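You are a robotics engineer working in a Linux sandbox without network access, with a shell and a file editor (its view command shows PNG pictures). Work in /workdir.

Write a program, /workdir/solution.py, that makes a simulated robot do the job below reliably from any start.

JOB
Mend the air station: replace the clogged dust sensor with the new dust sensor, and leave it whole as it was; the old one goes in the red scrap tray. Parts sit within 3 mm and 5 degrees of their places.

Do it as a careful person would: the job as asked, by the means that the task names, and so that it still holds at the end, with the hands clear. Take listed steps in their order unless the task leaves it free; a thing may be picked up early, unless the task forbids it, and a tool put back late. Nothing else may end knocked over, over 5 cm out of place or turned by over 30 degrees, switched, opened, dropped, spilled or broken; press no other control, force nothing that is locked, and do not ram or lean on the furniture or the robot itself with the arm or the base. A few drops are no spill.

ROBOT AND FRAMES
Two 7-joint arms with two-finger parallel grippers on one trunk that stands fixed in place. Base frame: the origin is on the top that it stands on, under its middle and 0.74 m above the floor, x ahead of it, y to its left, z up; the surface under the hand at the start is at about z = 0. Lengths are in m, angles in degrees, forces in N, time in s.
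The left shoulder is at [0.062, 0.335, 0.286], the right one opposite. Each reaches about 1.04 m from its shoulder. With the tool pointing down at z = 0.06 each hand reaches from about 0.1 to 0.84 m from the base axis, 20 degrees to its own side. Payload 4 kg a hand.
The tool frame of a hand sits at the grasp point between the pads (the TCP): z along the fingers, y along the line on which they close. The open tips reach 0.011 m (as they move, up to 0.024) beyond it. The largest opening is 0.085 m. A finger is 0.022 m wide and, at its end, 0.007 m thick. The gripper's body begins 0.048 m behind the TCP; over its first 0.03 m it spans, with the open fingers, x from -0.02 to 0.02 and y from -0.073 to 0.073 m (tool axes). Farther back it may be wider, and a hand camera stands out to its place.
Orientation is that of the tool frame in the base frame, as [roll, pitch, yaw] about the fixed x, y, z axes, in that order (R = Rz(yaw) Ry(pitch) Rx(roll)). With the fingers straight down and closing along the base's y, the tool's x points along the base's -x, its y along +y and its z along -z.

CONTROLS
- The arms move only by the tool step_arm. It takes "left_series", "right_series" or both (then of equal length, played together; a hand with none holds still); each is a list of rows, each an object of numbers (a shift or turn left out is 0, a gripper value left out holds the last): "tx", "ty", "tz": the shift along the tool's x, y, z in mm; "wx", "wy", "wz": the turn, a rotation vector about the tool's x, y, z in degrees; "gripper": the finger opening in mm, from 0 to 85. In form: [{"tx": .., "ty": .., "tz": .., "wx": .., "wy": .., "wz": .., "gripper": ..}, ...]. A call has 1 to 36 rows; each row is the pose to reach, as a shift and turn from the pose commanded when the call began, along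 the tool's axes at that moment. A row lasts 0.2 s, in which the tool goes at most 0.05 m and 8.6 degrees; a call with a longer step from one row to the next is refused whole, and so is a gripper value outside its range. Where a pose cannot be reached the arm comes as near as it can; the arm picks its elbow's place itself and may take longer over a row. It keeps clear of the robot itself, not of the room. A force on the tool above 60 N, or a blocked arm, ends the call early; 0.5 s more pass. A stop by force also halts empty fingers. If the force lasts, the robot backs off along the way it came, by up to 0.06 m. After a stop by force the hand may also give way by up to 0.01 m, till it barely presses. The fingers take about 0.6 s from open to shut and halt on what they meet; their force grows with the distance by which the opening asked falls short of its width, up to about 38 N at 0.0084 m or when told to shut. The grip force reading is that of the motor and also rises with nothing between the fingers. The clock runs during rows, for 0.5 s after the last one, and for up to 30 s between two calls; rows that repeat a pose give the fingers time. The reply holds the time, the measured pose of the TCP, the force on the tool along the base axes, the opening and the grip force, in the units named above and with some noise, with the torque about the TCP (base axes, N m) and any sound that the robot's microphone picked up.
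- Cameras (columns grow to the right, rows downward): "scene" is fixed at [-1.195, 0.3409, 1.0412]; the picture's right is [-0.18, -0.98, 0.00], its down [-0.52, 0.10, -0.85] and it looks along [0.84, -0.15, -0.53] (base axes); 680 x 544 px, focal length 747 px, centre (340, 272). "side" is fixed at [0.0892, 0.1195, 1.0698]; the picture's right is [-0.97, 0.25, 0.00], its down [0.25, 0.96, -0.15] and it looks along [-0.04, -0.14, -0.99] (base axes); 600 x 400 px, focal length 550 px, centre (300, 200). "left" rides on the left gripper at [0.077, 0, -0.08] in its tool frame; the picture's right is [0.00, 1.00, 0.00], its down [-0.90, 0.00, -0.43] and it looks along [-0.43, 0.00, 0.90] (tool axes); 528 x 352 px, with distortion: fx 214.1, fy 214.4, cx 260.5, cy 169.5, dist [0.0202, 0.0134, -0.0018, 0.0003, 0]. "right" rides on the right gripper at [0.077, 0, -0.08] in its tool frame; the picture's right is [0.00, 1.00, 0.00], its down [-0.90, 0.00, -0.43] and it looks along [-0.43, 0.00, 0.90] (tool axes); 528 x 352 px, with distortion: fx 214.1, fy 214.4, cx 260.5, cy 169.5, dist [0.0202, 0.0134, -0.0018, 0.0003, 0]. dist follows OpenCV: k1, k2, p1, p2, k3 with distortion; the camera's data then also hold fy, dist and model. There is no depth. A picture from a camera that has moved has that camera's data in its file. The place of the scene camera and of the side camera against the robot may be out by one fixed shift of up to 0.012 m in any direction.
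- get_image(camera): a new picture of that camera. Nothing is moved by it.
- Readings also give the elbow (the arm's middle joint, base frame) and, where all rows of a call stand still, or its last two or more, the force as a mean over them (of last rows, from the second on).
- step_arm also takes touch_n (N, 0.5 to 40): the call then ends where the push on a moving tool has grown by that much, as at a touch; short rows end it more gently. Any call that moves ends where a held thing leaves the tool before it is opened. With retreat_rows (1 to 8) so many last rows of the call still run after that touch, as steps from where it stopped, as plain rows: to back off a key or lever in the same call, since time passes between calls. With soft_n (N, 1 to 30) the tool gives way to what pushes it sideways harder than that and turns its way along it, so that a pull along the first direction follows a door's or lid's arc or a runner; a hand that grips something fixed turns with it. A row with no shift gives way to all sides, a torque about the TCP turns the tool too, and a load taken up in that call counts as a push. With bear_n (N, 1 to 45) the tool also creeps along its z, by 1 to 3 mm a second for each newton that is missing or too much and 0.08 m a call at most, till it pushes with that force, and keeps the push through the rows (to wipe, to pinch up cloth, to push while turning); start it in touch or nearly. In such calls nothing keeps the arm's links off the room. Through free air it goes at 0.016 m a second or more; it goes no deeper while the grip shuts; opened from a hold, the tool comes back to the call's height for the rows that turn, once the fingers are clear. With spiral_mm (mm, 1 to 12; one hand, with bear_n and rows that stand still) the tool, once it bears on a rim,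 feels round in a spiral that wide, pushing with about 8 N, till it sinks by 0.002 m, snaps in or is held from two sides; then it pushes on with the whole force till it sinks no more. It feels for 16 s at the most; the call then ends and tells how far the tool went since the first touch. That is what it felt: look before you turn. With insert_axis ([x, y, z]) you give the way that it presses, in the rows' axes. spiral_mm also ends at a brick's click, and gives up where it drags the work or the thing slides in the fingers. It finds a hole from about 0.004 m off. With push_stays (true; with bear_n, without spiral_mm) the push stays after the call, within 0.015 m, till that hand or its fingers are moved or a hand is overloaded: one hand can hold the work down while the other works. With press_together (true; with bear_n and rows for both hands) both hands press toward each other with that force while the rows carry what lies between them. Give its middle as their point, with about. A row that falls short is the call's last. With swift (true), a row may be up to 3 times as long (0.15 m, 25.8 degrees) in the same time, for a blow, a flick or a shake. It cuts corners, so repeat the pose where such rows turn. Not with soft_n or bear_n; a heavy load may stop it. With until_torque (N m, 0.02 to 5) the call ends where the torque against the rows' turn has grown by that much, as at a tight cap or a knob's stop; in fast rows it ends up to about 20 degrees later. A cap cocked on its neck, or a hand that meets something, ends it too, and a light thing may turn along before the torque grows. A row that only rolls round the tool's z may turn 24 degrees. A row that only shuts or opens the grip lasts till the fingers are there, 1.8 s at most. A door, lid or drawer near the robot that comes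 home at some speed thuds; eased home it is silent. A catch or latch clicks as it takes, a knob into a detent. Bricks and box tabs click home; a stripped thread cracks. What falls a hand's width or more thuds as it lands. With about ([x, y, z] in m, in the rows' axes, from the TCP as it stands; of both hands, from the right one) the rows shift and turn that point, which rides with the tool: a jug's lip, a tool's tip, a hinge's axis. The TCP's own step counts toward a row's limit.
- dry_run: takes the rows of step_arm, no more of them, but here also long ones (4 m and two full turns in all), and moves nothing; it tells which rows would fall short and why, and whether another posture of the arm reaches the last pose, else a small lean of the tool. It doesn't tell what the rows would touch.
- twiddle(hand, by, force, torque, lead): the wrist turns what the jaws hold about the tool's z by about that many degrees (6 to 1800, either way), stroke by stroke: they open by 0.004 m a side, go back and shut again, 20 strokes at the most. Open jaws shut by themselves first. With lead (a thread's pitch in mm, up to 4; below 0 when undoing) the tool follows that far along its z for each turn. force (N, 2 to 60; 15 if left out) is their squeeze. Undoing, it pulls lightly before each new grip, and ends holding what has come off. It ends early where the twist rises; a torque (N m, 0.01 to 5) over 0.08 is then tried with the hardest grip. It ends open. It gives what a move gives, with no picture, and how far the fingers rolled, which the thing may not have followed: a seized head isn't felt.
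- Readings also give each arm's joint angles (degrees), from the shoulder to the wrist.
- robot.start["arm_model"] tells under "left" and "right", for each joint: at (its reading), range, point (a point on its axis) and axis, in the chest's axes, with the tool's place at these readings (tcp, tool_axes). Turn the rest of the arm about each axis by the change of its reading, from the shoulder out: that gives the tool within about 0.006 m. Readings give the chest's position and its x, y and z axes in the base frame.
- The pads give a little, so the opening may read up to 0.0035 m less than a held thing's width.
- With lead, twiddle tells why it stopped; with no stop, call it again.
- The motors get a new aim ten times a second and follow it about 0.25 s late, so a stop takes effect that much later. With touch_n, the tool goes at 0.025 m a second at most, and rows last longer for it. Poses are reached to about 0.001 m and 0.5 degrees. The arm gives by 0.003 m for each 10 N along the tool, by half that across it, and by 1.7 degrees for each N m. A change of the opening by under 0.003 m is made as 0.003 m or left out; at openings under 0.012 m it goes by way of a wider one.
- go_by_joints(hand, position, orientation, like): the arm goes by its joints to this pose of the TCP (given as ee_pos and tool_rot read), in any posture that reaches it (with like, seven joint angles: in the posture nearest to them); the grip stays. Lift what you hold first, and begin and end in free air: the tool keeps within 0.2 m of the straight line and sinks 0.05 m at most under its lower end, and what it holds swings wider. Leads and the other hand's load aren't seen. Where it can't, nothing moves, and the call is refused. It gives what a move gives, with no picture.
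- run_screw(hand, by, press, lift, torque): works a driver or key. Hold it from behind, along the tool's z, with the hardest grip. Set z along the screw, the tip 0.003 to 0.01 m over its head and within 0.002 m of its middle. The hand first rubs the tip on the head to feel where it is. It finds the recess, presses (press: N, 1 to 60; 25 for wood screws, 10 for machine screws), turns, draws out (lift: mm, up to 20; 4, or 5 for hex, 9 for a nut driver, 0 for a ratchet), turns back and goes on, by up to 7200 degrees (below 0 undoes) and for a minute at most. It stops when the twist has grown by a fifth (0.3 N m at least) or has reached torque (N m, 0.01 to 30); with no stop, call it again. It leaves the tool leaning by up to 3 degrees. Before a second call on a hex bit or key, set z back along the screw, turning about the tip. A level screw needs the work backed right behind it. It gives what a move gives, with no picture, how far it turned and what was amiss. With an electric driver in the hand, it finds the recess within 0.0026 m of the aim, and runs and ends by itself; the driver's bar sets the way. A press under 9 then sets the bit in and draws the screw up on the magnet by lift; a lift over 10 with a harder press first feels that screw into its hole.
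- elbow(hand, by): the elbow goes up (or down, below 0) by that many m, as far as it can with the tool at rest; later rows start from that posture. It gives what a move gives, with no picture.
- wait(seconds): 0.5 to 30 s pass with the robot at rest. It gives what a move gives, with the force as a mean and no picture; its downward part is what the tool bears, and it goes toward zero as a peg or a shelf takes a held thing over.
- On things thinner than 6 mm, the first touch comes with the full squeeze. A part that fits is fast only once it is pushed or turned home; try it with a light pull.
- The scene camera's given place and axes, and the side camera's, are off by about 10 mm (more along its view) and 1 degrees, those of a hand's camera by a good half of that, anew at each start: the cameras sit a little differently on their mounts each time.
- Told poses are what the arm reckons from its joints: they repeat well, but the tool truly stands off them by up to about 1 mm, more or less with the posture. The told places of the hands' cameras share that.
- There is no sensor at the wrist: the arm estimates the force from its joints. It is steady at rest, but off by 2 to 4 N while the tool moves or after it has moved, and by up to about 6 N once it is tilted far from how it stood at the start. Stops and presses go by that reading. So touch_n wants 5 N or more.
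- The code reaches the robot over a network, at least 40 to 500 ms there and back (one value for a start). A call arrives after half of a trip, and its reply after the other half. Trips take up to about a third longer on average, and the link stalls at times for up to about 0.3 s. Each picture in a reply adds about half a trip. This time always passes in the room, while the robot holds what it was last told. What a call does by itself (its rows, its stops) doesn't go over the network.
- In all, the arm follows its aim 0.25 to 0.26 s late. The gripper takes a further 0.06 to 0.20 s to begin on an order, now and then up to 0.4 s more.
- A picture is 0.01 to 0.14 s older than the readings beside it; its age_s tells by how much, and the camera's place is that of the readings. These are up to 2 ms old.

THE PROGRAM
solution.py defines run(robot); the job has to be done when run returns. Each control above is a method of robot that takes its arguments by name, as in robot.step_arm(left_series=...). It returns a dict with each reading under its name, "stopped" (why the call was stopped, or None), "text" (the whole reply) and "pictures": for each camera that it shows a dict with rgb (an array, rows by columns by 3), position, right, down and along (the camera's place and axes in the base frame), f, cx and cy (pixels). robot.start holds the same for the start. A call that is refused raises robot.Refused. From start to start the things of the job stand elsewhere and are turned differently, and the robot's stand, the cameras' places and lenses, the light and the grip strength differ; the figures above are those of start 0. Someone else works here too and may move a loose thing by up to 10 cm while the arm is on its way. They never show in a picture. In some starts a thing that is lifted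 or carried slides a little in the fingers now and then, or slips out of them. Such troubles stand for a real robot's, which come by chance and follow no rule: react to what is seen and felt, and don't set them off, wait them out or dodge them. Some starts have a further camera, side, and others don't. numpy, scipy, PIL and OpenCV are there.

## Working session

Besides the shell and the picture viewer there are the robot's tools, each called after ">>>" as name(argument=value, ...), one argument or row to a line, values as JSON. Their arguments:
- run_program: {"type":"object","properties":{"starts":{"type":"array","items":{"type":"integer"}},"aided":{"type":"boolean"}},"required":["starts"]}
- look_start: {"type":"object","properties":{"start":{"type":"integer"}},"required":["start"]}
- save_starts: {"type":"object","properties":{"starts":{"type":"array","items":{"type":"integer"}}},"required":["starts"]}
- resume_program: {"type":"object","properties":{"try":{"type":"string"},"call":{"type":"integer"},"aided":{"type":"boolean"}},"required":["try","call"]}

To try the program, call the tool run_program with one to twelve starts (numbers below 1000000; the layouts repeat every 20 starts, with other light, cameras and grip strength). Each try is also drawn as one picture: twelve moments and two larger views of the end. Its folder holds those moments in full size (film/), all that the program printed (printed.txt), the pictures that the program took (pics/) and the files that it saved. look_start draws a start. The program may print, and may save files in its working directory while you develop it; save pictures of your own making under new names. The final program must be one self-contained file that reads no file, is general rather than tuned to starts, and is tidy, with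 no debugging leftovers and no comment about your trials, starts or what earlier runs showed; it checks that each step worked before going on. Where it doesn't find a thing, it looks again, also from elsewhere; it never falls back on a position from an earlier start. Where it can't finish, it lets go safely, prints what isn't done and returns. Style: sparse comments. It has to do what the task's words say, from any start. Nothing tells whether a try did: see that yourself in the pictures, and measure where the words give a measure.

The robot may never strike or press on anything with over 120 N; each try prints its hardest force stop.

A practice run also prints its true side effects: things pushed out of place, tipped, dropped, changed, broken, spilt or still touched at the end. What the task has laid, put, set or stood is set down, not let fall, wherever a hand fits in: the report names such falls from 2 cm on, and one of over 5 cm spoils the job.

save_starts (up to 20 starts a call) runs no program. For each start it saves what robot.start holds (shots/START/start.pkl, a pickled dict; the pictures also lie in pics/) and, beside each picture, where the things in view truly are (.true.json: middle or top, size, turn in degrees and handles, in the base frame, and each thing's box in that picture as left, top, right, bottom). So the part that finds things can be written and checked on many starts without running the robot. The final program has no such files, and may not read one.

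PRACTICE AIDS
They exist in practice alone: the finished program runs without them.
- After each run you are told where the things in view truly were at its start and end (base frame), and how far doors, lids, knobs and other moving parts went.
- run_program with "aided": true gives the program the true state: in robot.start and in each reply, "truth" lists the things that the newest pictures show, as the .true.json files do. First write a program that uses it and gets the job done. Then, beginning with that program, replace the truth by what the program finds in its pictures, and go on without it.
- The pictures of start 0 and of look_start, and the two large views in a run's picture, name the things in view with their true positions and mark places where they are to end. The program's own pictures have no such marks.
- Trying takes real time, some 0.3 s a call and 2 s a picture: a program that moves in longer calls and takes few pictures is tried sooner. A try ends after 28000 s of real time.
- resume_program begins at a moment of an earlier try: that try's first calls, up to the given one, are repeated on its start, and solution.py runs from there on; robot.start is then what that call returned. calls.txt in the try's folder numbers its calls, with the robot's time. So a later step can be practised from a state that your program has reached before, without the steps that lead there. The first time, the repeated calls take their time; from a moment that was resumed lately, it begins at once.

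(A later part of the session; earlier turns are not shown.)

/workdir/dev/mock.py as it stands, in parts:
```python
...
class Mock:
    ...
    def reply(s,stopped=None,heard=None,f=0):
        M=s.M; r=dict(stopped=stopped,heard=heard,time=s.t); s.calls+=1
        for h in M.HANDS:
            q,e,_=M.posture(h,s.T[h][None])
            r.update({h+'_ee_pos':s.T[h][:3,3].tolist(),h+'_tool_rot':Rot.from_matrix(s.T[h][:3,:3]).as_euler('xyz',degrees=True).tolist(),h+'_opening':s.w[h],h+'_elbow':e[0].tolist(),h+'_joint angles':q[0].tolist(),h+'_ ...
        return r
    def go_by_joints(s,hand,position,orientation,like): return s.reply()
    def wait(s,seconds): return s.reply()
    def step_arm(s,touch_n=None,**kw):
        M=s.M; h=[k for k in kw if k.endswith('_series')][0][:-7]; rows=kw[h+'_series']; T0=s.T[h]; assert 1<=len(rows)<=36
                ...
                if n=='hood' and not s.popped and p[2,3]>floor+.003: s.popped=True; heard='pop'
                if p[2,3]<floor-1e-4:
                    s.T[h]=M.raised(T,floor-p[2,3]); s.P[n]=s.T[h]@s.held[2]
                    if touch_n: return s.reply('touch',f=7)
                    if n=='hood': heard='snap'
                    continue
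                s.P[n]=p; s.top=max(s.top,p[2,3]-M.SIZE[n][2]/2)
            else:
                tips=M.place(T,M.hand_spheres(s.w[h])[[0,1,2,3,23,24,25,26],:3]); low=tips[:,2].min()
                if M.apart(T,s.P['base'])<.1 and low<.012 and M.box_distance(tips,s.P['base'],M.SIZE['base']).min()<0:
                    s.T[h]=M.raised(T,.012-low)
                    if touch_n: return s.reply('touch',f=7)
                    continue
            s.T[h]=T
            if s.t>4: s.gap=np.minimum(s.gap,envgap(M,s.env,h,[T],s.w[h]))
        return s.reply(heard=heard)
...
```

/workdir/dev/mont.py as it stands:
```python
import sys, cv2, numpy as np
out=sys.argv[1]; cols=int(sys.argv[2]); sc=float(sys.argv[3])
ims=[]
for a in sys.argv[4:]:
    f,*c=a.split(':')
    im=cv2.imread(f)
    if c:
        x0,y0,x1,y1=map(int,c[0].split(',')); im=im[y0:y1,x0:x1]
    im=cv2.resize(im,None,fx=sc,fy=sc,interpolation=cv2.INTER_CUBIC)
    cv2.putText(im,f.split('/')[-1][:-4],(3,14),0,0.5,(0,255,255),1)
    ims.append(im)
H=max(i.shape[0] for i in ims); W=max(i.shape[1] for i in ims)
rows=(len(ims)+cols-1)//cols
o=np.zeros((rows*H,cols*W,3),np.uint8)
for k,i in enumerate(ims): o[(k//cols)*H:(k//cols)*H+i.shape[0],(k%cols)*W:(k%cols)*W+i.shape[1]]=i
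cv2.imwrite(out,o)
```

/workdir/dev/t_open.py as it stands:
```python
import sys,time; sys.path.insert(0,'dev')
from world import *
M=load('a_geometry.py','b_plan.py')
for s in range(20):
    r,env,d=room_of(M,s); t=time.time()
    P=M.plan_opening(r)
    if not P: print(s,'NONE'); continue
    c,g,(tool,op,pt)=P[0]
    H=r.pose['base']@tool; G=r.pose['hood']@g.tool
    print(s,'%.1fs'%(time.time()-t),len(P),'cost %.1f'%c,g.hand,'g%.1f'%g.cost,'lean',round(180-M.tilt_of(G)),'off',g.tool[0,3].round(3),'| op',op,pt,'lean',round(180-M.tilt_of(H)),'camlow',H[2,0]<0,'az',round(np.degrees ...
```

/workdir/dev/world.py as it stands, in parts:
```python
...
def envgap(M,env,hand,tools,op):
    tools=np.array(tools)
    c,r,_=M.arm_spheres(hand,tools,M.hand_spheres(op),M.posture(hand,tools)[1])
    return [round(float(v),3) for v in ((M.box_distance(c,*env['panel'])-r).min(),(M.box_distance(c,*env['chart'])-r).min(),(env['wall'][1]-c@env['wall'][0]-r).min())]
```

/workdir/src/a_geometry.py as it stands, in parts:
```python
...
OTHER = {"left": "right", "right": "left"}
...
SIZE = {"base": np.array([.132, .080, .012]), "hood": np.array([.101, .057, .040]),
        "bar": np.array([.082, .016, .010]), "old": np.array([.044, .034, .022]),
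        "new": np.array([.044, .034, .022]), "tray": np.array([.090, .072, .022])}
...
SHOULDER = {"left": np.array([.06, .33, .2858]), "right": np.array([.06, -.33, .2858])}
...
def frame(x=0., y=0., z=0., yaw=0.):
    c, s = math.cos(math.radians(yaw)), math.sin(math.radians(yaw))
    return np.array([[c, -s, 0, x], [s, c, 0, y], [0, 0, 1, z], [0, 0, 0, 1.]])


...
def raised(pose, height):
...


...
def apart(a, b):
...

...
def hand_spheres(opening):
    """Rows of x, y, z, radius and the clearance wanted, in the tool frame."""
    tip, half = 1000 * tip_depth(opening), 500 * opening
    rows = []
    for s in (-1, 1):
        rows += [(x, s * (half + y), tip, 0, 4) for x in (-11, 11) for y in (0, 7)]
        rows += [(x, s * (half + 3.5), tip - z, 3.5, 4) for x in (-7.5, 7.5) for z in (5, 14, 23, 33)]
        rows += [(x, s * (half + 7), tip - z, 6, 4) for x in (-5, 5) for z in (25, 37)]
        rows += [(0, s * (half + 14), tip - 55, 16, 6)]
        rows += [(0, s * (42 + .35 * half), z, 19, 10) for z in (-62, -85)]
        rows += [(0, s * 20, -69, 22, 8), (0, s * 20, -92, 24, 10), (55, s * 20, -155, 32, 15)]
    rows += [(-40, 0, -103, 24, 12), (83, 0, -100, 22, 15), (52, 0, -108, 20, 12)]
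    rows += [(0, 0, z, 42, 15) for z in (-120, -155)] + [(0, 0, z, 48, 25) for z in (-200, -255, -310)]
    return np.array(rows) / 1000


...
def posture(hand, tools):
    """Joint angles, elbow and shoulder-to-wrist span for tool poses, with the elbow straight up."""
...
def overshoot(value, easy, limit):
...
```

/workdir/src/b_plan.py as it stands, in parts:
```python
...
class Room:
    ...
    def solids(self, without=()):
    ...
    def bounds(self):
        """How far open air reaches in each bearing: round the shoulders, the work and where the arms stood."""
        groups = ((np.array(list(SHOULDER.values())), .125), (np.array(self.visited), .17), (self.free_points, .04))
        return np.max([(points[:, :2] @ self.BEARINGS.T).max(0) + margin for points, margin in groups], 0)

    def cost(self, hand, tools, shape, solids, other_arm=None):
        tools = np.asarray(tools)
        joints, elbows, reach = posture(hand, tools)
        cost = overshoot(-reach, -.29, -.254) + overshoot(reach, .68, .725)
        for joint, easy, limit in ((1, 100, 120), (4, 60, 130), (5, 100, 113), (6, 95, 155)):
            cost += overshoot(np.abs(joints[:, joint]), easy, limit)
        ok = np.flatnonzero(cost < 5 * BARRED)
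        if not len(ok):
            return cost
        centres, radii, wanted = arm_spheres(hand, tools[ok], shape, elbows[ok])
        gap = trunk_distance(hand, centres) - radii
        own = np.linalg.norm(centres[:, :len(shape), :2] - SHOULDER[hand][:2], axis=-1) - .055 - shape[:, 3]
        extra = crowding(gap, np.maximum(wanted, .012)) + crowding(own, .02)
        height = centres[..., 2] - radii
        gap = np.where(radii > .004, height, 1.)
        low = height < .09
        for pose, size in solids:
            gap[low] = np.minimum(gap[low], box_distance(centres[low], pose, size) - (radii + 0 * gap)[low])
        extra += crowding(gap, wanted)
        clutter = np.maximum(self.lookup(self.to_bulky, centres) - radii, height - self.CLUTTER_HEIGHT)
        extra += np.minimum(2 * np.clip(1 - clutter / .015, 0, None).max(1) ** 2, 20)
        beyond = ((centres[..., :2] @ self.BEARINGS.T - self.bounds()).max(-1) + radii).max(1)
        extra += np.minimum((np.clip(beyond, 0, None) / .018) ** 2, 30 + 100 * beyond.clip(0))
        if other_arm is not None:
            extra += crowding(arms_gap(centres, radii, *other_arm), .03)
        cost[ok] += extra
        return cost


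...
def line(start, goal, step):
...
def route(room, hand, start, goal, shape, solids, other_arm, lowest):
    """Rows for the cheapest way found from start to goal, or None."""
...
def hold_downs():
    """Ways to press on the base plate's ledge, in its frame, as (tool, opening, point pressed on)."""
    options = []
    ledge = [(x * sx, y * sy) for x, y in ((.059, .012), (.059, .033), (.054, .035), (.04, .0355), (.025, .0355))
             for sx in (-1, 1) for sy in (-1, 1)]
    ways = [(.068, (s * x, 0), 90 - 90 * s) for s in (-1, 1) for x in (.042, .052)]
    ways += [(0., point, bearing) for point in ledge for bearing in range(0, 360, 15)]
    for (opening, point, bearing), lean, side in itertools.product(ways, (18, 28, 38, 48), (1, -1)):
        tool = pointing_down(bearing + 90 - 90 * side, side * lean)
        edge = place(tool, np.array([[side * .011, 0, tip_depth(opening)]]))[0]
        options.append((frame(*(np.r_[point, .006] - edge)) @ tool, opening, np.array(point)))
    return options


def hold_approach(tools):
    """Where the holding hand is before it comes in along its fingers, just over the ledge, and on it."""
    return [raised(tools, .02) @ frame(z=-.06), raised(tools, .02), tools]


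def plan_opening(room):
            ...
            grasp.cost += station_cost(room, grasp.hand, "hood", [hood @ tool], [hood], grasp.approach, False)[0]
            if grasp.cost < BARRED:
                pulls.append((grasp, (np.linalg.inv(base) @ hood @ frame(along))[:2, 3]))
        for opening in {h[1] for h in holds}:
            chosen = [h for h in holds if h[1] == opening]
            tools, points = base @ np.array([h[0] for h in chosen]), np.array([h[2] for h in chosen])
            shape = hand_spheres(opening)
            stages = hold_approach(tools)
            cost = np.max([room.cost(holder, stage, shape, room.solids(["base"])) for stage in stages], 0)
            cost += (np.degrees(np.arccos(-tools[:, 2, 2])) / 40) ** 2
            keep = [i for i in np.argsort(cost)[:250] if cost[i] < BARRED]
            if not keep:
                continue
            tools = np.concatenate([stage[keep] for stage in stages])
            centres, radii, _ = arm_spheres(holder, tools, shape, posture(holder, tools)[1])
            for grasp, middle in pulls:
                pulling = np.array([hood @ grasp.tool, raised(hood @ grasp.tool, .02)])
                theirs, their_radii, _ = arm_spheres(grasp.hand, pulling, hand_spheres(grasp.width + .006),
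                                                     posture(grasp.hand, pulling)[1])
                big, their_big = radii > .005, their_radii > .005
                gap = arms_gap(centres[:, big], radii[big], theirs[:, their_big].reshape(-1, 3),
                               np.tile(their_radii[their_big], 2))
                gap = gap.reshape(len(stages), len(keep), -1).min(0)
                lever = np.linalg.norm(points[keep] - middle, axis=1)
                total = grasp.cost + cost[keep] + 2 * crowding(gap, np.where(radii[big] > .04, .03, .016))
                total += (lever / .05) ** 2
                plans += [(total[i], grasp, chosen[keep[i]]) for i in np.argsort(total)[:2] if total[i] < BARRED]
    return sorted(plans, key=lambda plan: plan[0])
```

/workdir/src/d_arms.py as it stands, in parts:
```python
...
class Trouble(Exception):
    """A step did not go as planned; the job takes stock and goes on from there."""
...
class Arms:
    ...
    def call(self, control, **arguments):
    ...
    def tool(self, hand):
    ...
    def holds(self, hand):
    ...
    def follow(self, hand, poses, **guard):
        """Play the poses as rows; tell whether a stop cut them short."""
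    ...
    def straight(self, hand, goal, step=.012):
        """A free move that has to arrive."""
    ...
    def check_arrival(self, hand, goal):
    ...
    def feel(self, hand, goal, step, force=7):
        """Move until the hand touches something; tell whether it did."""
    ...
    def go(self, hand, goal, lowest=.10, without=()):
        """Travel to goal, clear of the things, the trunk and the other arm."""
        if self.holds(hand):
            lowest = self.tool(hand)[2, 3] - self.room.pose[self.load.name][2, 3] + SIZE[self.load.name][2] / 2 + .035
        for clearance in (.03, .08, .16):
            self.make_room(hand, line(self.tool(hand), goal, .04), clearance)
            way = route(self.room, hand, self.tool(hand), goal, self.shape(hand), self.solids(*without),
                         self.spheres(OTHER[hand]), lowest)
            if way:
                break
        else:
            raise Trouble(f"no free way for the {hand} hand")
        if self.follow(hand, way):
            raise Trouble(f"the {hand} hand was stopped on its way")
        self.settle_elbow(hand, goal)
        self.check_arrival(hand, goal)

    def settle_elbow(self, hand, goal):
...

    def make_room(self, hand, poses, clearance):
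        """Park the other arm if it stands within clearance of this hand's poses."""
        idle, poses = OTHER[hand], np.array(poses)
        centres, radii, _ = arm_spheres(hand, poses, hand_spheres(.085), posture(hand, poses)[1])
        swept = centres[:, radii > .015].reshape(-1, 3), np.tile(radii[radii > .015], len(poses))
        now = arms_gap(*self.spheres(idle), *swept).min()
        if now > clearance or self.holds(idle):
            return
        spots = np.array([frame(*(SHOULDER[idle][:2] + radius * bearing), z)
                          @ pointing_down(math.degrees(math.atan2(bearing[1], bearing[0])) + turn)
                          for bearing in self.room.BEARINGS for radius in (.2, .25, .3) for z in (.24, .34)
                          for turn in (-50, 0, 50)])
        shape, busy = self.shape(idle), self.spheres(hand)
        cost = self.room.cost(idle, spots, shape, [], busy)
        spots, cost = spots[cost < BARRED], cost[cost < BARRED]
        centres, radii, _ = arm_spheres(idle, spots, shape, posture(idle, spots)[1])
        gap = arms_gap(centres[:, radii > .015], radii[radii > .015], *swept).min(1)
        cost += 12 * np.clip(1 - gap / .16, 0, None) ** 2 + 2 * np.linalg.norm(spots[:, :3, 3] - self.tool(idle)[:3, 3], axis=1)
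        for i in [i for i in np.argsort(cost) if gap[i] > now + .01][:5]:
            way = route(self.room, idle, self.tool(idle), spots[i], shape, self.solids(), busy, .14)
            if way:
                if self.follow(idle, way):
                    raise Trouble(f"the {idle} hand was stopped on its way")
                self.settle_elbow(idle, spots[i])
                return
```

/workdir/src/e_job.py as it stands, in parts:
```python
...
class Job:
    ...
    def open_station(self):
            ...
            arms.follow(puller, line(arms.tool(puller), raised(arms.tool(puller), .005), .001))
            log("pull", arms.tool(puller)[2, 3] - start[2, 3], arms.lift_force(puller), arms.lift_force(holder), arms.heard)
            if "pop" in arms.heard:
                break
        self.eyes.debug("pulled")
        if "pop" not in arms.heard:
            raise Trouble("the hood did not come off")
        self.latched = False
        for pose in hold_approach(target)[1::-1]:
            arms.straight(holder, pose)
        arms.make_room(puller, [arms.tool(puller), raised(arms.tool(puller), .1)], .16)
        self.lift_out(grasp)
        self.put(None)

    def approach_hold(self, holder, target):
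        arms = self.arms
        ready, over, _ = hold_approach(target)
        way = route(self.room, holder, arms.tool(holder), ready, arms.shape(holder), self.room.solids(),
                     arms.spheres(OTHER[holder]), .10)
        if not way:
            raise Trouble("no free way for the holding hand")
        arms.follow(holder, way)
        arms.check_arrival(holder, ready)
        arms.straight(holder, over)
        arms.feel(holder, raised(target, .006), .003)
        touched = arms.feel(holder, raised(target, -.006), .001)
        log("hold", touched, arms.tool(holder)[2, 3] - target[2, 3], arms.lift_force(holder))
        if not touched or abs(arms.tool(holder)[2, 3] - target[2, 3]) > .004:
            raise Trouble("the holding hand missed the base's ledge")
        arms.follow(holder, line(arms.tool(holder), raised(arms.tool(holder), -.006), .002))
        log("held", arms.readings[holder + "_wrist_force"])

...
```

>>> run_program(
  starts=[2,4],
  aided=true,
)

```text
start 2: the program ran to its end; ended at 260 s after 140 calls; force stops 0; side effects: none; picture: runs/015_start2/film.png
truly, at the start (base frame, m): air station base middle [0.255, 0.097, 0.024], turned -137.0 degrees; new dust sensor middle [0.156, -0.061, 0.011], turned -62.0 degrees; air station hood middle [0.255, 0.097, 0.032], turned -137.0 degrees; red scrap tray top [0.303, -0.037, 0.004], turned -135.0 degrees; orange power switch middle [0.576, 0.242, 0.089], slid to 0.0 (shut 0.0, open 0.016); yellow plug middle [0.582, 0.429, 0.006], turned 135.0 degrees; red plug middle [0.55, 0.462, 0.006], turned 135.0 degrees; yellow plug middle [0.613, 0.398, 0.006], turned 135.0 degrees; blue plug middle [0.511, 0.358, 0.006], turned -45.0 degrees; red plug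 middle [0.519, 0.493, 0.006], turned 135.0 degrees; green plug middle [0.478, 0.391, 0.006], turned -45.0 degrees; blue plug middle [0.542, 0.327, 0.006], turned -45.0 degrees; green plug middle [0.447, 0.422, 0.006], turned -45.0 degrees; scrap tray middle [0.303, -0.037, 0.011], turned -135.0 degrees; blue patch lead middle [0.437, 0.253, 0.003]; green patch lead middle [0.374, 0.317, 0.003]
truly, at the end (base frame, m): air station base middle [0.255, 0.097, 0.024], turned -137.0 degrees; new dust sensor middle [0.255, 0.097, 0.026], turned -137.0 degrees; air station hood middle [0.255, 0.097, 0.032], turned -137.0 degrees; clogged dust sensor middle [0.303, -0.037, 0.015], turned 165.0 degrees; red scrap tray top [0.303, -0.037, 0.004], turned -135.0 degrees; scrap tray middle [0.303, -0.037, 0.011], turned -135.0 degrees; blue patch lead middle [0.437, 0.253, 0.003]; green patch lead middle [0.374, 0.317, 0.003]; green plug middle [0.447, 0.422, 0.006], turned -45.0 degrees; green plug middle [0.478, 0.391, 0.006], turned -45.0 degrees; blue plug middle [0.511, 0.358, 0.006], turned -45.0 degrees; orange power switch middle [0.576, 0.242, 0.089], slid to 0.0 (shut 0.0, open 0.016); blue plug middle [0.542, 0.327, 0.006], turned -45.0 degrees; red plug middle [0.519, 0.493, 0.006], turned 135.0 degrees; red plug middle [0.55, 0.462, 0.006], turned 135.0 degrees; yellow plug middle [0.582, 0.429, 0.006], turned 135.0 degrees
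truly, parts that move: orange power switch slides from 0 (shut) to 16 (open) mm: 0 at the start, 0 to 0 on the way, 0 at the end
shot 1 left scan t None dq [-9  0 -8  0  0  0  1] q7 48
shot 2 right scan t None dq [-35   1 -33  -1  -1   0   2] q7 -47
open 2.4215155781780062 right 0.068 [0.052 0.   ]
shot 3 right base t None dq [-14   2 -21  -1  16  -1 -14] q7 -79
shot 4 right base t None dq [-1  0 -1  0  1  0  0] q7 -10
shot 5 right base t None dq [-13   2 -20  -1  13   4 -12] q7 79
shot 6 right base t None dq [ 1  0  2  0 -1  0  1] q7 -16
shot 7 right base t None dq [ 1  0  2  0 -1  0  1] q7 -15
hold True -0.0004528990591480056 0.9
held [0.4, 2.0, 21.2]
pull 0.004700000000000003 -0.1 18.7 pop
shot 8 right bare t None dq [ 0  0 -1  0  0  0  0] q7 -28
lower hood 0 0 high 0.0003 [ 0.3  0.2 -0.5] 2.9
transfer bar None 1.5 ('right', np.float64(0.016), 0)
shot 9 right base t None dq [ 2  0  3  0 -2  0  2] q7 -25
shot 10 right base t None dq [ 2  0  3  0 -2  0  2] q7 -23
shot 11 right bare t None dq [ 1  0  1  0 -1  0  1] q7 7
lower bar 0 0 high 0.0002 [ 0.7 -0.2 -0.2] 1.8
transfer old tray 0.2 ('right', np.float64(0.034), 0)
shot 12 right base t None dq [0 0 0 0 0 0 0] q7 -25
shot 13 right base t None dq [0 0 0 0 0 0 0] q7 -22
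shot 14 right tray t None dq [ 11   0  16   0 -15   1  16] q7 -73
  inhand moved [-0.3  0.4  7.6]
shot 15 right tray t None dq [ 11   0  16   0 -14   1  14] q7 -65
lower old 0 0 high 0.0009 [-0.4 -0.3 -0.9] 2.3
transfer new base 0.4 ('right', np.float64(0.034), 0)
shot 16 right new t None dq [-19   2 -22  -1  14   1 -15] q7 54
shot 17 right new t None dq [-15   2 -19  -1  18   1 -19] q7 48
shot 18 right base t None dq [ 2  0  4  0 -3  0  3] q7 -25
  inhand moved [-1.8  0.   0. ]
shot 19 right base t None dq [ 2  0  4  0 -3  0  3] q7 -23
lower new 0 0 high -0.0003 [-0.3 -0.1  0.3] 2.7
transfer bar base 0.7 ('right', np.float64(0.016), 0)
shot 20 right bar t None dq [ 1  0  2  0 -1  0  1] q7 7
shot 21 right bar t None dq [ 1  0  2  0 -2  0  2] q7 6
shot 22 right base t None dq [ 2  0  4  0 -3  0  3] q7 -25
  inhand moved [0.5 0.5 1.9]
shot 23 right base t None dq [ 2  0  4  0 -3  0  3] q7 -23
lower bar 0 0 high 0.0001 [ 0.  -0.3 -0.1] 2.4
transfer hood base 0.0 ('right', np.float64(0.057), 0)
shot 24 right hood t None dq [ 2  0  3  0 -3  0  2] q7 -40
shot 25 right hood t None dq [ 1  0  3  0 -3  0  2] q7 -36
shot 26 right base t None dq [ 2  0  3  0 -2  0  2] q7 -25
shot 27 right base t None dq [ 2  0  3  0 -2  0  2] q7 -22
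lower hood 0 0 high 0.0013 [ 0.1 -0.1 -1.3] 2.7
push 0.049 12.0 
push 0.0488 22.4 
push 0.048 31.6 snap

start 4: the program ran to its end; ended at 67 s after 27 calls; force stops 0; side effects: as hood is still touched; picture: runs/015_start4/film.png
truly, at the start (base frame, m): air station base middle [0.206, -0.05, 0.024], turned -90.0 degrees; new dust sensor middle [0.47, -0.129, 0.011], turned 94.0 degrees; air station hood middle [0.206, -0.05, 0.032], turned -90.0 degrees; red scrap tray top [0.352, -0.006, 0.004], turned -11.0 degrees; orange power switch middle [0.436, 0.279, 0.089], slid to 0.0 (shut 0.0, open 0.016); scrap tray middle [0.352, -0.006, 0.011], turned -11.0 degrees; blue patch lead middle [0.33, 0.188, 0.003]; green patch lead middle [0.24, 0.188, 0.003]; blue plug middle [0.352, 0.315, 0.006], turned 0.0 degrees; blue plug middle [0.308, 0.315, 0.006], turned 0.0 degrees; green plug middle [0.262, 0.315, 0.006], turned 0.0 degrees; green plug middle [0.218, 0.315, 0.006], turned 0.0 degrees; patch chart middle [0.637, 0.365, 0.187], turned -90.0 degrees
truly, at the end (base frame, m): air station base middle [0.206, -0.05, 0.024], turned -90.0 degrees; new dust sensor middle [0.47, -0.129, 0.011], turned 94.0 degrees; air station hood middle [0.206, -0.05, 0.032], turned -90.0 degrees; red scrap tray top [0.352, -0.006, 0.004], turned -11.0 degrees; scrap tray middle [0.352, -0.006, 0.011], turned -11.0 degrees; green patch lead middle [0.24, 0.188, 0.003]; blue patch lead middle [0.33, 0.188, 0.003]; green plug middle [0.218, 0.315, 0.006], turned 0.0 degrees; green plug middle [0.262, 0.315, 0.006], turned 0.0 degrees; blue plug middle [0.308, 0.315, 0.006], turned 0.0 degrees; blue plug middle [0.352, 0.315, 0.006], turned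 0.0 degrees; orange t-shirt middle [0.078, -0.514, 0.026], its own corners (two of the hem, then the upper outer ends) [[0.06, -0.506, 0.001], [0.094, -0.565, 0.001], [0.116, -0.601, 0.005], [0.012, -0.441, 0.001]], the middle of its top edge [0.079, -0.629, 0.001], 24% lying open
truly, parts that move: orange power switch slides from 0 (shut) to 16 (open) mm: 0 at the start, 0 to 0 on the way, 0 at the end
shot 1 left scan t None dq [-17   0 -16   0  -1   0   1] q7 48
shot 2 right scan t None dq [-140    4 -137   -1    1    0    3] q7 -48
open 4.810811511902476 left 0.0 [ 0.059 -0.033]
shot 3 left base t None dq [ 1  0  2  0 -1  0  1] q7 76
shot 4 left base t None dq [12  0 16  1 -5  0  6] q7 10
shot 5 left base t None dq [ 23   2  33   1 -19   7  18] q7 -76
shot 6 left base t None dq [-14   1 -18   0  27  -5 -27] q7 92
shot 7 left base t None dq [ -9   1 -11   0  19  -3 -18] q7 77
hold True 0.023023099511758557 1.7
Traceback (most recent call last):
  File "solution.py", line 962, in run
    try: Job(robot).run()
         ~~~~~~~~~~~~~~^^
  File "solution.py", line 899, in run
    self.open_station()
    ~~~~~~~~~~~~~~~~~^^
  File "solution.py", line 861, in open_station
    self.approach_hold(holder, target)
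    ~~~~~~~~~~~~~~~~~~^^^^^^^^^^^^^^^^
  File "solution.py", line 893, in approach_hold
    raise Trouble("the holding hand missed the base's ledge")
<run_path>.Trouble: the holding hand missed the base's ledge
```

```bash
cd /workdir; tail -8 runs/015_start4/calls.txt; ls runs/015_start4 runs/015_start4/film
```

```text
20 49.5 s step_arm
21 52.8 s step_arm
22 54.8 s step_arm
23 56.7 s step_arm
24 61.1 s step_arm
25 63.2 s step_arm
26 64.6 s step_arm
27 66.4 s step_arm
runs/015_start4:
calls.txt
film
film.png
p01.pkl
p02.pkl
p03.pkl
p04.pkl
p05.pkl
p06.pkl
p07.pkl
pics
printed.txt
solution.py

runs/015_start4/film:
00_0s.png
01_8s.png
02_14s.png
03_21s.png
04_27s.png
05_34s.png
06_39s.png
07_46s.png
08_53s.png
09_61s.png
10_66s.png
11_67s.png
```

View /workdir/runs/015_start4/film.png

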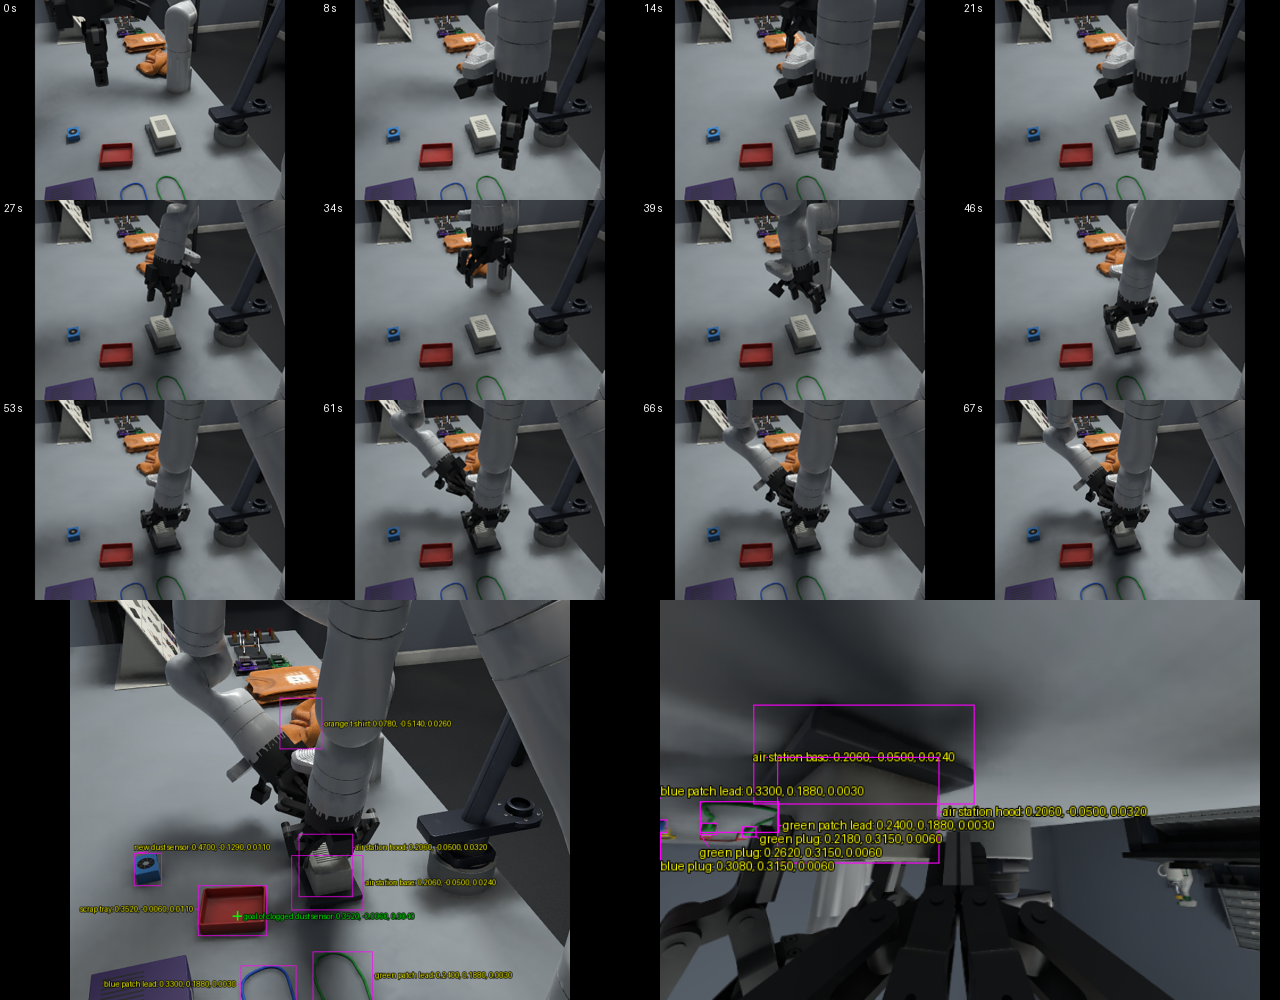

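```bash
cd /workdir && cat > src/y_trace.py <<'E'


_call=Arms.call
def _traced(s,control,**kw):
    rep=_call(s,control,**kw)
    s.count=getattr(s,'count',0)+1
    h=kw.get('hand') or kw.get('camera') or ('left' if 'left_series' in kw else 'right')
    with open('trace.txt','a') as f:
        if control=='get_image': print(s.count,'image',h,file=f)
        else:
            rows=kw.get(h+'_series')
            extra=[l[:260] for l in rep['text'].split('\n') if not l.startswith(('left_','right_','time','chest')) and 'allow a turn' not in l]
            fr=sys._getframe(1); names=[]
            while fr and len(names)<4: names.append(fr.f_code.co_name); fr=fr.f_back
            print(s.count,rep.get('time'),'<'.join(n for n in names if n not in('follow','call')),h,rows and len(rows),rep[h+'_ee_pos'],rep[h+'_tool_rot'],'F',rep[h+'_wrist_force'],'op',rep[h+'_opening'],rep[h+'_gripper_force'],'oF',rep[OTHER[h]+'_wrist_force'],extra or '',file=f)
    return rep
Arms.call=_traced
import sys
E
cat src/a_geometry.py src/b_plan.py src/d_arms.py src/y_trace.py > solution.py; cat >> solution.py <<'E'
def run(robot):
    A=Arms(robot,None); T=A.tool('right'); print(robot.start['text'])
    print(posture('right',T[None]))
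    A.feel('right',raised(T,-.014),.003)
    A.feel('right',raised(A.tool('right'),-.014),.002)
    A.follow('right',line(A.tool('right'),raised(A.tool('right'),-.004),.002))
    print(open('trace.txt').read())
E
```

```text
(no output)
```

>>> resume_program(
  try="015_start4",
  call=25,
  aided=true,
)

```text
start 4: the program ran to its end; ended at 69 s after 3 calls; force stops 0; side effects: as hood is still touched; picture: runs/016_start4/film.png
truly, at the start (base frame, m): air station base middle [0.206, -0.05, 0.024], turned -90.0 degrees; new dust sensor middle [0.47, -0.129, 0.011], turned 94.0 degrees; air station hood middle [0.206, -0.05, 0.032], turned -90.0 degrees; red scrap tray top [0.352, -0.006, 0.004], turned -11.0 degrees; orange power switch middle [0.436, 0.279, 0.089], slid to 0.0 (shut 0.0, open 0.016); scrap tray middle [0.352, -0.006, 0.011], turned -11.0 degrees; blue patch lead middle [0.33, 0.188, 0.003]; green patch lead middle [0.24, 0.188, 0.003]; blue plug middle [0.352, 0.315, 0.006], turned 0.0 degrees; blue plug middle [0.308, 0.315, 0.006], turned 0.0 degrees; green plug middle [0.262, 0.315, 0.006], turned 0.0 degrees; green plug middle [0.218, 0.315, 0.006], turned 0.0 degrees; patch chart middle [0.637, 0.365, 0.187], turned -90.0 degrees
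truly, at the end (base frame, m): air station base middle [0.206, -0.05, 0.024], turned -90.0 degrees; new dust sensor middle [0.47, -0.129, 0.011], turned 94.0 degrees; air station hood middle [0.206, -0.05, 0.032], turned -90.0 degrees; red scrap tray top [0.352, -0.006, 0.004], turned -11.0 degrees; scrap tray middle [0.352, -0.006, 0.011], turned -11.0 degrees; green patch lead middle [0.24, 0.188, 0.003]; blue patch lead middle [0.33, 0.188, 0.003]; green plug middle [0.218, 0.315, 0.006], turned 0.0 degrees; green plug middle [0.262, 0.315, 0.006], turned 0.0 degrees; blue plug middle [0.308, 0.315, 0.006], turned 0.0 degrees; blue plug middle [0.352, 0.315, 0.006], turned 0.0 degrees; orange power switch middle [0.436, 0.279, 0.089], slid to 0.0 (shut 0.0, open 0.016); orange t-shirt middle [0.078, -0.514, 0.026], its own corners (two of the hem, then the upper outer ends) [[0.06, -0.506, 0.001], [0.094, -0.565, 0.001], [0.116, -0.601, 0.005], [0.012, -0.441, 0.001]], the middle of its top edge [0.079, -0.629, 0.001], 24% lying open
truly, parts that move: orange power switch slides from 0 (shut) to 16 (open) mm: 0 at the start, 0 to 0 on the way, 0 at the end
time: 63.2
left_ee_pos: [0.2061, -0.0455, 0.0502]
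left_tool_rot: [-179.8, -20.1, -90.4]
left_wrist_force: [-0.8, -2.2, 3.4]
left_moment: [0.52, 0.1, 0.08]
left_opening: 0.057
left_gripper_force: 37.9
left_joint angles: [46.7, 33.7, -19.6, 132.1, -31.1, -2.6, 60.2]
left_elbow: [0.223, 0.165, 0.637]
right_ee_pos: [0.1829, -0.1193, 0.0601]
right_tool_rot: [-179.8, 48.1, -45.1]
right_wrist_force: [3.4, -11.8, 13.5]
right_moment: [0.3, -0.26, -0.34]
right_opening: 0.0
right_gripper_force: 30.8
right_joint angles: [-143.9, -53.5, -136.6, 135.7, -61.9, 76.5, 20.7]
right_elbow: [0.3258, -0.116, 0.533]
right joints allow a turn about the tool's z of: [210.0, -170.0]
chest position: [0.0002, 0.0001, 0.2859]
chest axes: [[1.0, 0.0, 0.0001], [0.0, 1.0, 0.0], [-0.0001, 0.0, 1.0]]
(array([[  9.32623828,  45.47288342,  -0.        , 136.61313598,
        -56.26962875,  46.91804707,   2.51038865]]), array([[ 0.3560307 , -0.2813839 ,  0.58088463]]), array([0.28918101]))
1 64.7 feel<run<<module> right 5 [0.183, -0.1196, 0.0602] [-179.5, 48.4, -45.0] F [1.2, -4.1, 3.0] op 0.0 29.6 oF [0.3, -1.7, 1.2] ["stopped in row 3 (right hand): the force on the tool changed by as much as was asked; the commanded pose now lies on the row's line, as far along as the tool got"]
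2 66.9 feel<run<<module> right 7 [0.1831, -0.1204, 0.0466] [-179.6, 48.4, -44.9] F [0.0, -6.1, 2.3] op 0.0 30.6 oF [-0.7, -1.1, 3.0] 
3 68.4 run<<module><_run_code right 3 [0.1829, -0.1205, 0.043] [-179.6, 48.3, -44.9] F [-0.8, -7.7, 3.1] op 0.0 30.3 oF [-0.6, -1.3, 1.3]
```

```bash
cd /workdir && python dev/mont.py pics/m.png 3 1.0 runs/004_start14/h{1,2,3,4,5,6}.png runs/003_start4/h{1,2,3}.png
```

```text
(no output)
```

View /workdir/pics/m.png

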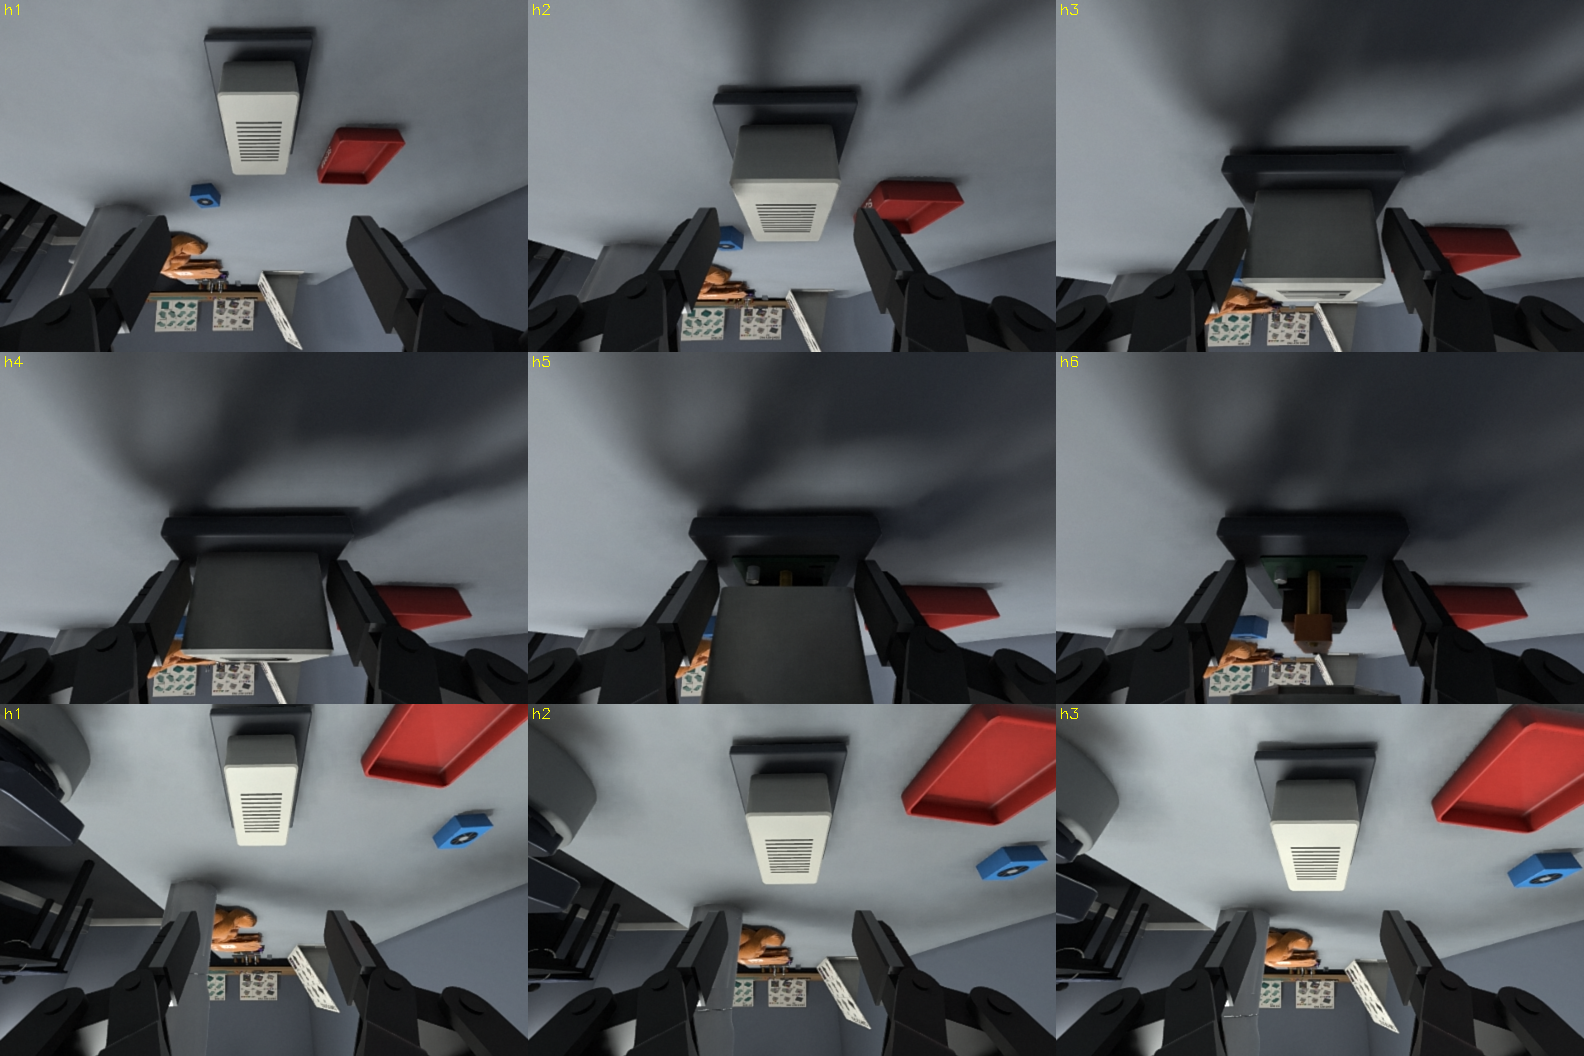

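```bash
cd /workdir && python - <<'E'
s=open('src/a_geometry.py').read()
a=s.index("        rows += [(x, s * (half + y), tip, 0, 4)"); b=s.index("        rows += [(0, s * (half + 14)")
s=s[:a]+"""        rows += [(x, s * (half + y), tip - z, 0, 4) for z in (0, 9, 19, 30) for x in (-11, 11) for y in (0, 7)]
        rows += [(0, s * (half + 3.5), tip - 3.5, 3.5, 4)]
        rows += [(x, s * (half + r), tip - z, r, 4) for x in (-4.5, 4.5) for z, r in ((10, 5), (20, 6.5), (32, 6.5))]
"""+s[b:]
s=s.replace("rows += [(0, s * (half + 14), tip - 55, 16, 6)]","rows += [(0, s * (half + 9), tip - 42, 11, 4), (0, s * (half + 14), tip - 55, 16, 6)]")
open('src/a_geometry.py','w').write(s)

s=open('src/b_plan.py').read()
s=s.replace("""        groups = ((np.array(list(SHOULDER.values())), .125), (np.array(self.visited), .17), (self.free_points, .04))
""","""        groups = ((np.array(list(SHOULDER.values())), .075), (np.array(self.visited + [(-.1, 0)]), .16),
                  (self.free_points, .04))
""")
s=s.replace("gap = np.where(radii > .004, height, 1.)","gap = np.where(radii > .007, height, 1.)")
s=s.replace("""    return [raised(tools, .02) @ frame(z=-.06), raised(tools, .02), tools]""","""    return [raised(tools, .012) @ frame(z=-back) for back in (.07, .03, .015, 0)] + [tools]""")
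s=s.replace("""            cost = np.max([room.cost(holder, stage, shape, room.solids(["base"])) for stage in stages], 0)
""","""            solids = room.solids(["base", "hood"]) + [(hood, SIZE["hood"] + .004)]
            cost = np.max([room.cost(holder, stage, shape, solids) for stage in stages], 0)
""")
s=s.replace("for x, y in ((.059, .012), (.059, .033), (.054, .035), (.04, .0355), (.025, .0355))","for x, y in ((.0615, .012), (.0615, .026), (.06, .034), (.052, .036), (.036, .036))")
s=s.replace("big, their_big = radii > .005, their_radii > .005","big, their_big = radii > .006, their_radii > .006")
s=s.replace("for stage in stages])\n            centres","for stage in stages[::2]])\n            centres").replace("gap.reshape(len(stages), len(keep), -1)","gap.reshape(3, len(keep), -1)")
s=s.replace("""        for joint, easy, limit in""","""        cost += overshoot(-joints[:, 1], -14, 30)
        for joint, easy, limit in""")
open('src/b_plan.py','w').write(s)

s=open('src/e_job.py').read()
s=s.replace("ready, over, _ = hold_approach(target)","ready, *_, over, _ = hold_approach(target)")
s=s.replace("""        for pose in hold_approach(target)[1::-1]:
""","""        for pose in hold_approach(target)[3::-3]:
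""")
s=s.replace("""        arms.follow(holder, way)
        arms.check_arrival(holder, ready)
        arms.straight(holder, over)
        arms.feel(holder, raised(target, .006), .003)
""","""        arms.travel(holder, way)
        arms.feel(holder, over, .004)
        arms.check_arrival(holder, over)
""")
open('src/e_job.py','w').write(s)

s=open('src/d_arms.py').read()
a=s.index("        if self.follow(hand, way):"); b=s.index("    def make_room")
s=s[:a]+'''        self.travel(hand, way)

    def swing(self, hand, goal):
        """A short move by the joints, which also sets the elbow straight up."""
        self.call("go_by_joints", hand=hand, position=goal[:3, 3].tolist(), like=posture(hand, goal[None])[0][0].tolist(),
                  orientation=Rotation.from_matrix(goal[:3, :3]).as_euler("xyz", degrees=True).tolist())

    def travel(self, hand, way):
        """Follow a route. Where the upper arm stands upright, rows would wind the shoulder, so go by the joints."""
        goal, empty = way[-1], not self.holds(hand)
        joints, elbows, _ = posture(hand, np.array(way))
        upright = np.flatnonzero(joints[:, 1] < 12) if empty else []
        if len(upright):
            if self.follow(hand, way[:upright[0]]):
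                raise Trouble(f"the {hand} hand was stopped on its way")
            for i in [*range(upright[0] + 4, upright[-1] - 1, 5), upright[-1]]:
                self.swing(hand, way[i])
            way = way[upright[-1] + 1:]
        if self.follow(hand, way):
            raise Trouble(f"the {hand} hand was stopped on its way")
        astray = np.linalg.norm(elbows[-1] - self.readings[hand + "_elbow"]) > .09 or apart(goal, self.tool(hand)) > .005
        if astray and empty and goal[2, 3] > .09:
            self.swing(hand, goal)
        self.check_arrival(hand, goal)

'''+s[b:]
s=s.replace("""                if self.follow(idle, way):
                    raise Trouble(f"the {idle} hand was stopped on its way")
                self.settle_elbow(idle, spots[i])
""","""                self.travel(idle, way)
""")
s=s.replace("for radius in (.2, .25, .3) for z in (.24, .34)","for radius in (.25, .29, .33, .38) for z in (.18, .25, .34)")
open('src/d_arms.py','w').write(s)
s=open('dev/mock.py').read()
s=s.replace("def go_by_joints(s,hand,position,orientation,like): return s.reply()","""def go_by_joints(s,hand,position,orientation,like):
        T=s.M.frame(*position); T[:3,:3]=Rot.from_euler('xyz',orientation,degrees=True).as_matrix(); s.T[hand]=T; s.t+=2
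        s.gap=np.minimum(s.gap,envgap(s.M,s.env,hand,[T],s.w[hand])); return s.reply()""")
s=s.replace("M.hand_spheres(s.w[h])[[0,1,2,3,23,24,25,26],:3]","(lambda a:a[(a[:,3]==0)&(a[:,2]>a[:,2].max()-1e-6),:3])(M.hand_spheres(s.w[h]))")
open('dev/mock.py','w').write(s)
E
python dev/t_open.py; (python dev/mock.py 0 1 2 3 4 5 6 7 8 9 > /tmp/o1 2>&1 &  python dev/mock.py 10 11 12 13 14 15 16 17 18 19 > /tmp/o2 2>&1; wait; cat /tmp/o1 /tmp/o2)
```

```text
0 NONE
1 2.8s 69 cost 3.3 right g2.2 lean 30 off -0.006 | op 0.068 [-0.052  0.   ] lean 28 camlow True az 180 [0.029, 0.144, 0.236] [0.159, 0.362, 0.171]
2 3.1s 117 cost 2.5 right g0.8 lean 20 off -0.004 | op 0.068 [0.052 0.   ] lean 28 camlow True az 0 [0.176, 0.328, 0.318] [0.052, 0.227, 0.188]
3 3.2s 6 cost 9.2 left g3.5 lean 20 off -0.028 | op 0.068 [0.042 0.   ] lean 18 camlow True az 0 [0.15, 0.325, 0.366] [0.078, 0.277, 0.379]
4 NONE
5 3.1s 145 cost 2.4 right g0.8 lean 20 off 0.004 | op 0.068 [-0.052  0.   ] lean 28 camlow True az 180 [0.016, 0.178, 0.297] [0.182, 0.356, 0.203]
6 NONE
7 3.1s 134 cost 2.3 right g0.2 lean 10 off -0.002 | op 0.068 [0.042 0.   ] lean 38 camlow True az 0 [0.148, 0.307, 0.319] [0.054, 0.225, 0.188]
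8 NONE
9 2.6s 92 cost 3.7 left g0.8 lean 10 off -0.014 | op 0.068 [0.052 0.   ] lean 28 camlow True az 0 [0.134, 0.298, 0.113] [0.022, 0.167, 0.277]
10 2.9s 65 cost 3.8 right g0.8 lean 20 off 0.004 | op 0.068 [-0.052  0.   ] lean 38 camlow True az 180 [0.006, 0.208, 0.325] [0.068, 0.206, 0.177]
11 2.9s 28 cost 3.0 left g0.8 lean 20 off -0.004 | op 0.068 [0.042 0.   ] lean 48 camlow True az 0 [0.239, 0.405, 0.262] [0.175, 0.355, 0.402]
12 2.8s 92 cost 2.7 right g0.8 lean 20 off 0.004 | op 0.068 [-0.052  0.   ] lean 28 camlow True az 180 [0.018, 0.166, 0.274] [0.2, 0.38, 0.208]
13 3.4s 68 cost 2.6 left g1.0 lean 20 off -0.004 | op 0.068 [0.052 0.   ] lean 28 camlow True az 0 [0.096, 0.218, 0.212] [0.023, 0.167, 0.262]
14 3.2s 23 cost 4.9 right g1.2 lean 20 off 0.016 | op 0.068 [-0.052  0.   ] lean 18 camlow True az 180 [0.043, 0.219, 0.314] [0.132, 0.289, 0.307]
15 2.9s 106 cost 2.7 right g1.1 lean 20 off 0.004 | op 0.068 [-0.052  0.   ] lean 28 camlow True az 180 [0.061, 0.263, 0.38] [0.119, 0.309, 0.198]
16 3.2s 7 cost 6.3 right g2.4 lean 20 off 0.016 | op 0.068 [-0.052  0.   ] lean 18 camlow True az 180 [0.038, 0.23, 0.342] [0.121, 0.306, 0.355]
17 NONE
18 2.7s 167 cost 2.3 right g0.2 lean 10 off -0.002 | op 0.068 [0.052 0.   ] lean 38 camlow True az 0 [0.124, 0.278, 0.292] [0.024, 0.137, 0.177]
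19 2.8s 58 cost 3.0 right g0.8 lean 20 off 0.004 | op 0.068 [-0.042  0.   ] lean 48 camlow True az 180 [0.047, 0.249, 0.365] [0.108, 0.286, 0.193]
0 cpu 6 t 38 calls 20 pics 2 env [0.09  0.147 0.101] top 0.000 no way to get both hands to the station @open_station
1 cpu 10 t 228 calls 121 pics 27 env [0.029 0.111 0.098] top 0.062 
2 cpu 18 t 243 calls 132 pics 27 env [0.052 0.1   0.063] top 0.062 
3 cpu 10 t 235 calls 131 pics 27 env [0.078 0.186 0.171] top 0.065 
4 cpu 7 t 26 calls 14 pics 2 env [0.204 0.199 0.247] top 0.000 no way to get both hands to the station @open_station
5 cpu 12 t 224 calls 126 pics 27 env [0.015 0.086 0.013] top 0.062 
6 cpu 7 t 24 calls 14 pics 2 env [0.11  0.164 0.154] top 0.000 no way to get both hands to the station @open_station
7 cpu 13 t 240 calls 131 pics 27 env [0.048 0.119 0.1  ] top 0.062 
8 cpu 6 t 30 calls 16 pics 2 env [0.194 0.23  0.257] top 0.000 no way to get both hands to the station @open_station
9 cpu 15 t 295 calls 157 pics 30 env [0.022 0.099 0.052] top 0.112 
10 cpu 12 t 223 calls 123 pics 27 env [0.006 0.081 0.106] top 0.062 
11 cpu 18 t 255 calls 138 pics 27 env [0.026 0.099 0.177] top 0.062 
12 cpu 10 t 215 calls 120 pics 27 env [0.016 0.136 0.151] top 0.062 
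13 cpu 13 t 225 calls 122 pics 27 env [0.011 0.113 0.151] top 0.065 
14 cpu 12 t 244 calls 127 pics 30 env [0.043 0.159 0.138] top 0.065 
15 cpu 11 t 217 calls 122 pics 27 env [0.032 0.174 0.151] top 0.062 
16 cpu 13 t 251 calls 133 pics 27 env [0.004 0.105 0.141] top 0.065 
17 cpu 8 t 37 calls 20 pics 2 env [0.099 0.18  0.151] top 0.000 no way to get both hands to the station @open_station
18 cpu 12 t 266 calls 147 pics 30 env [0.024 0.134 0.148] top 0.062 
19 cpu 6 t 214 calls 119 pics 27 env [0.018 0.147 0.151] top 0.062 
```

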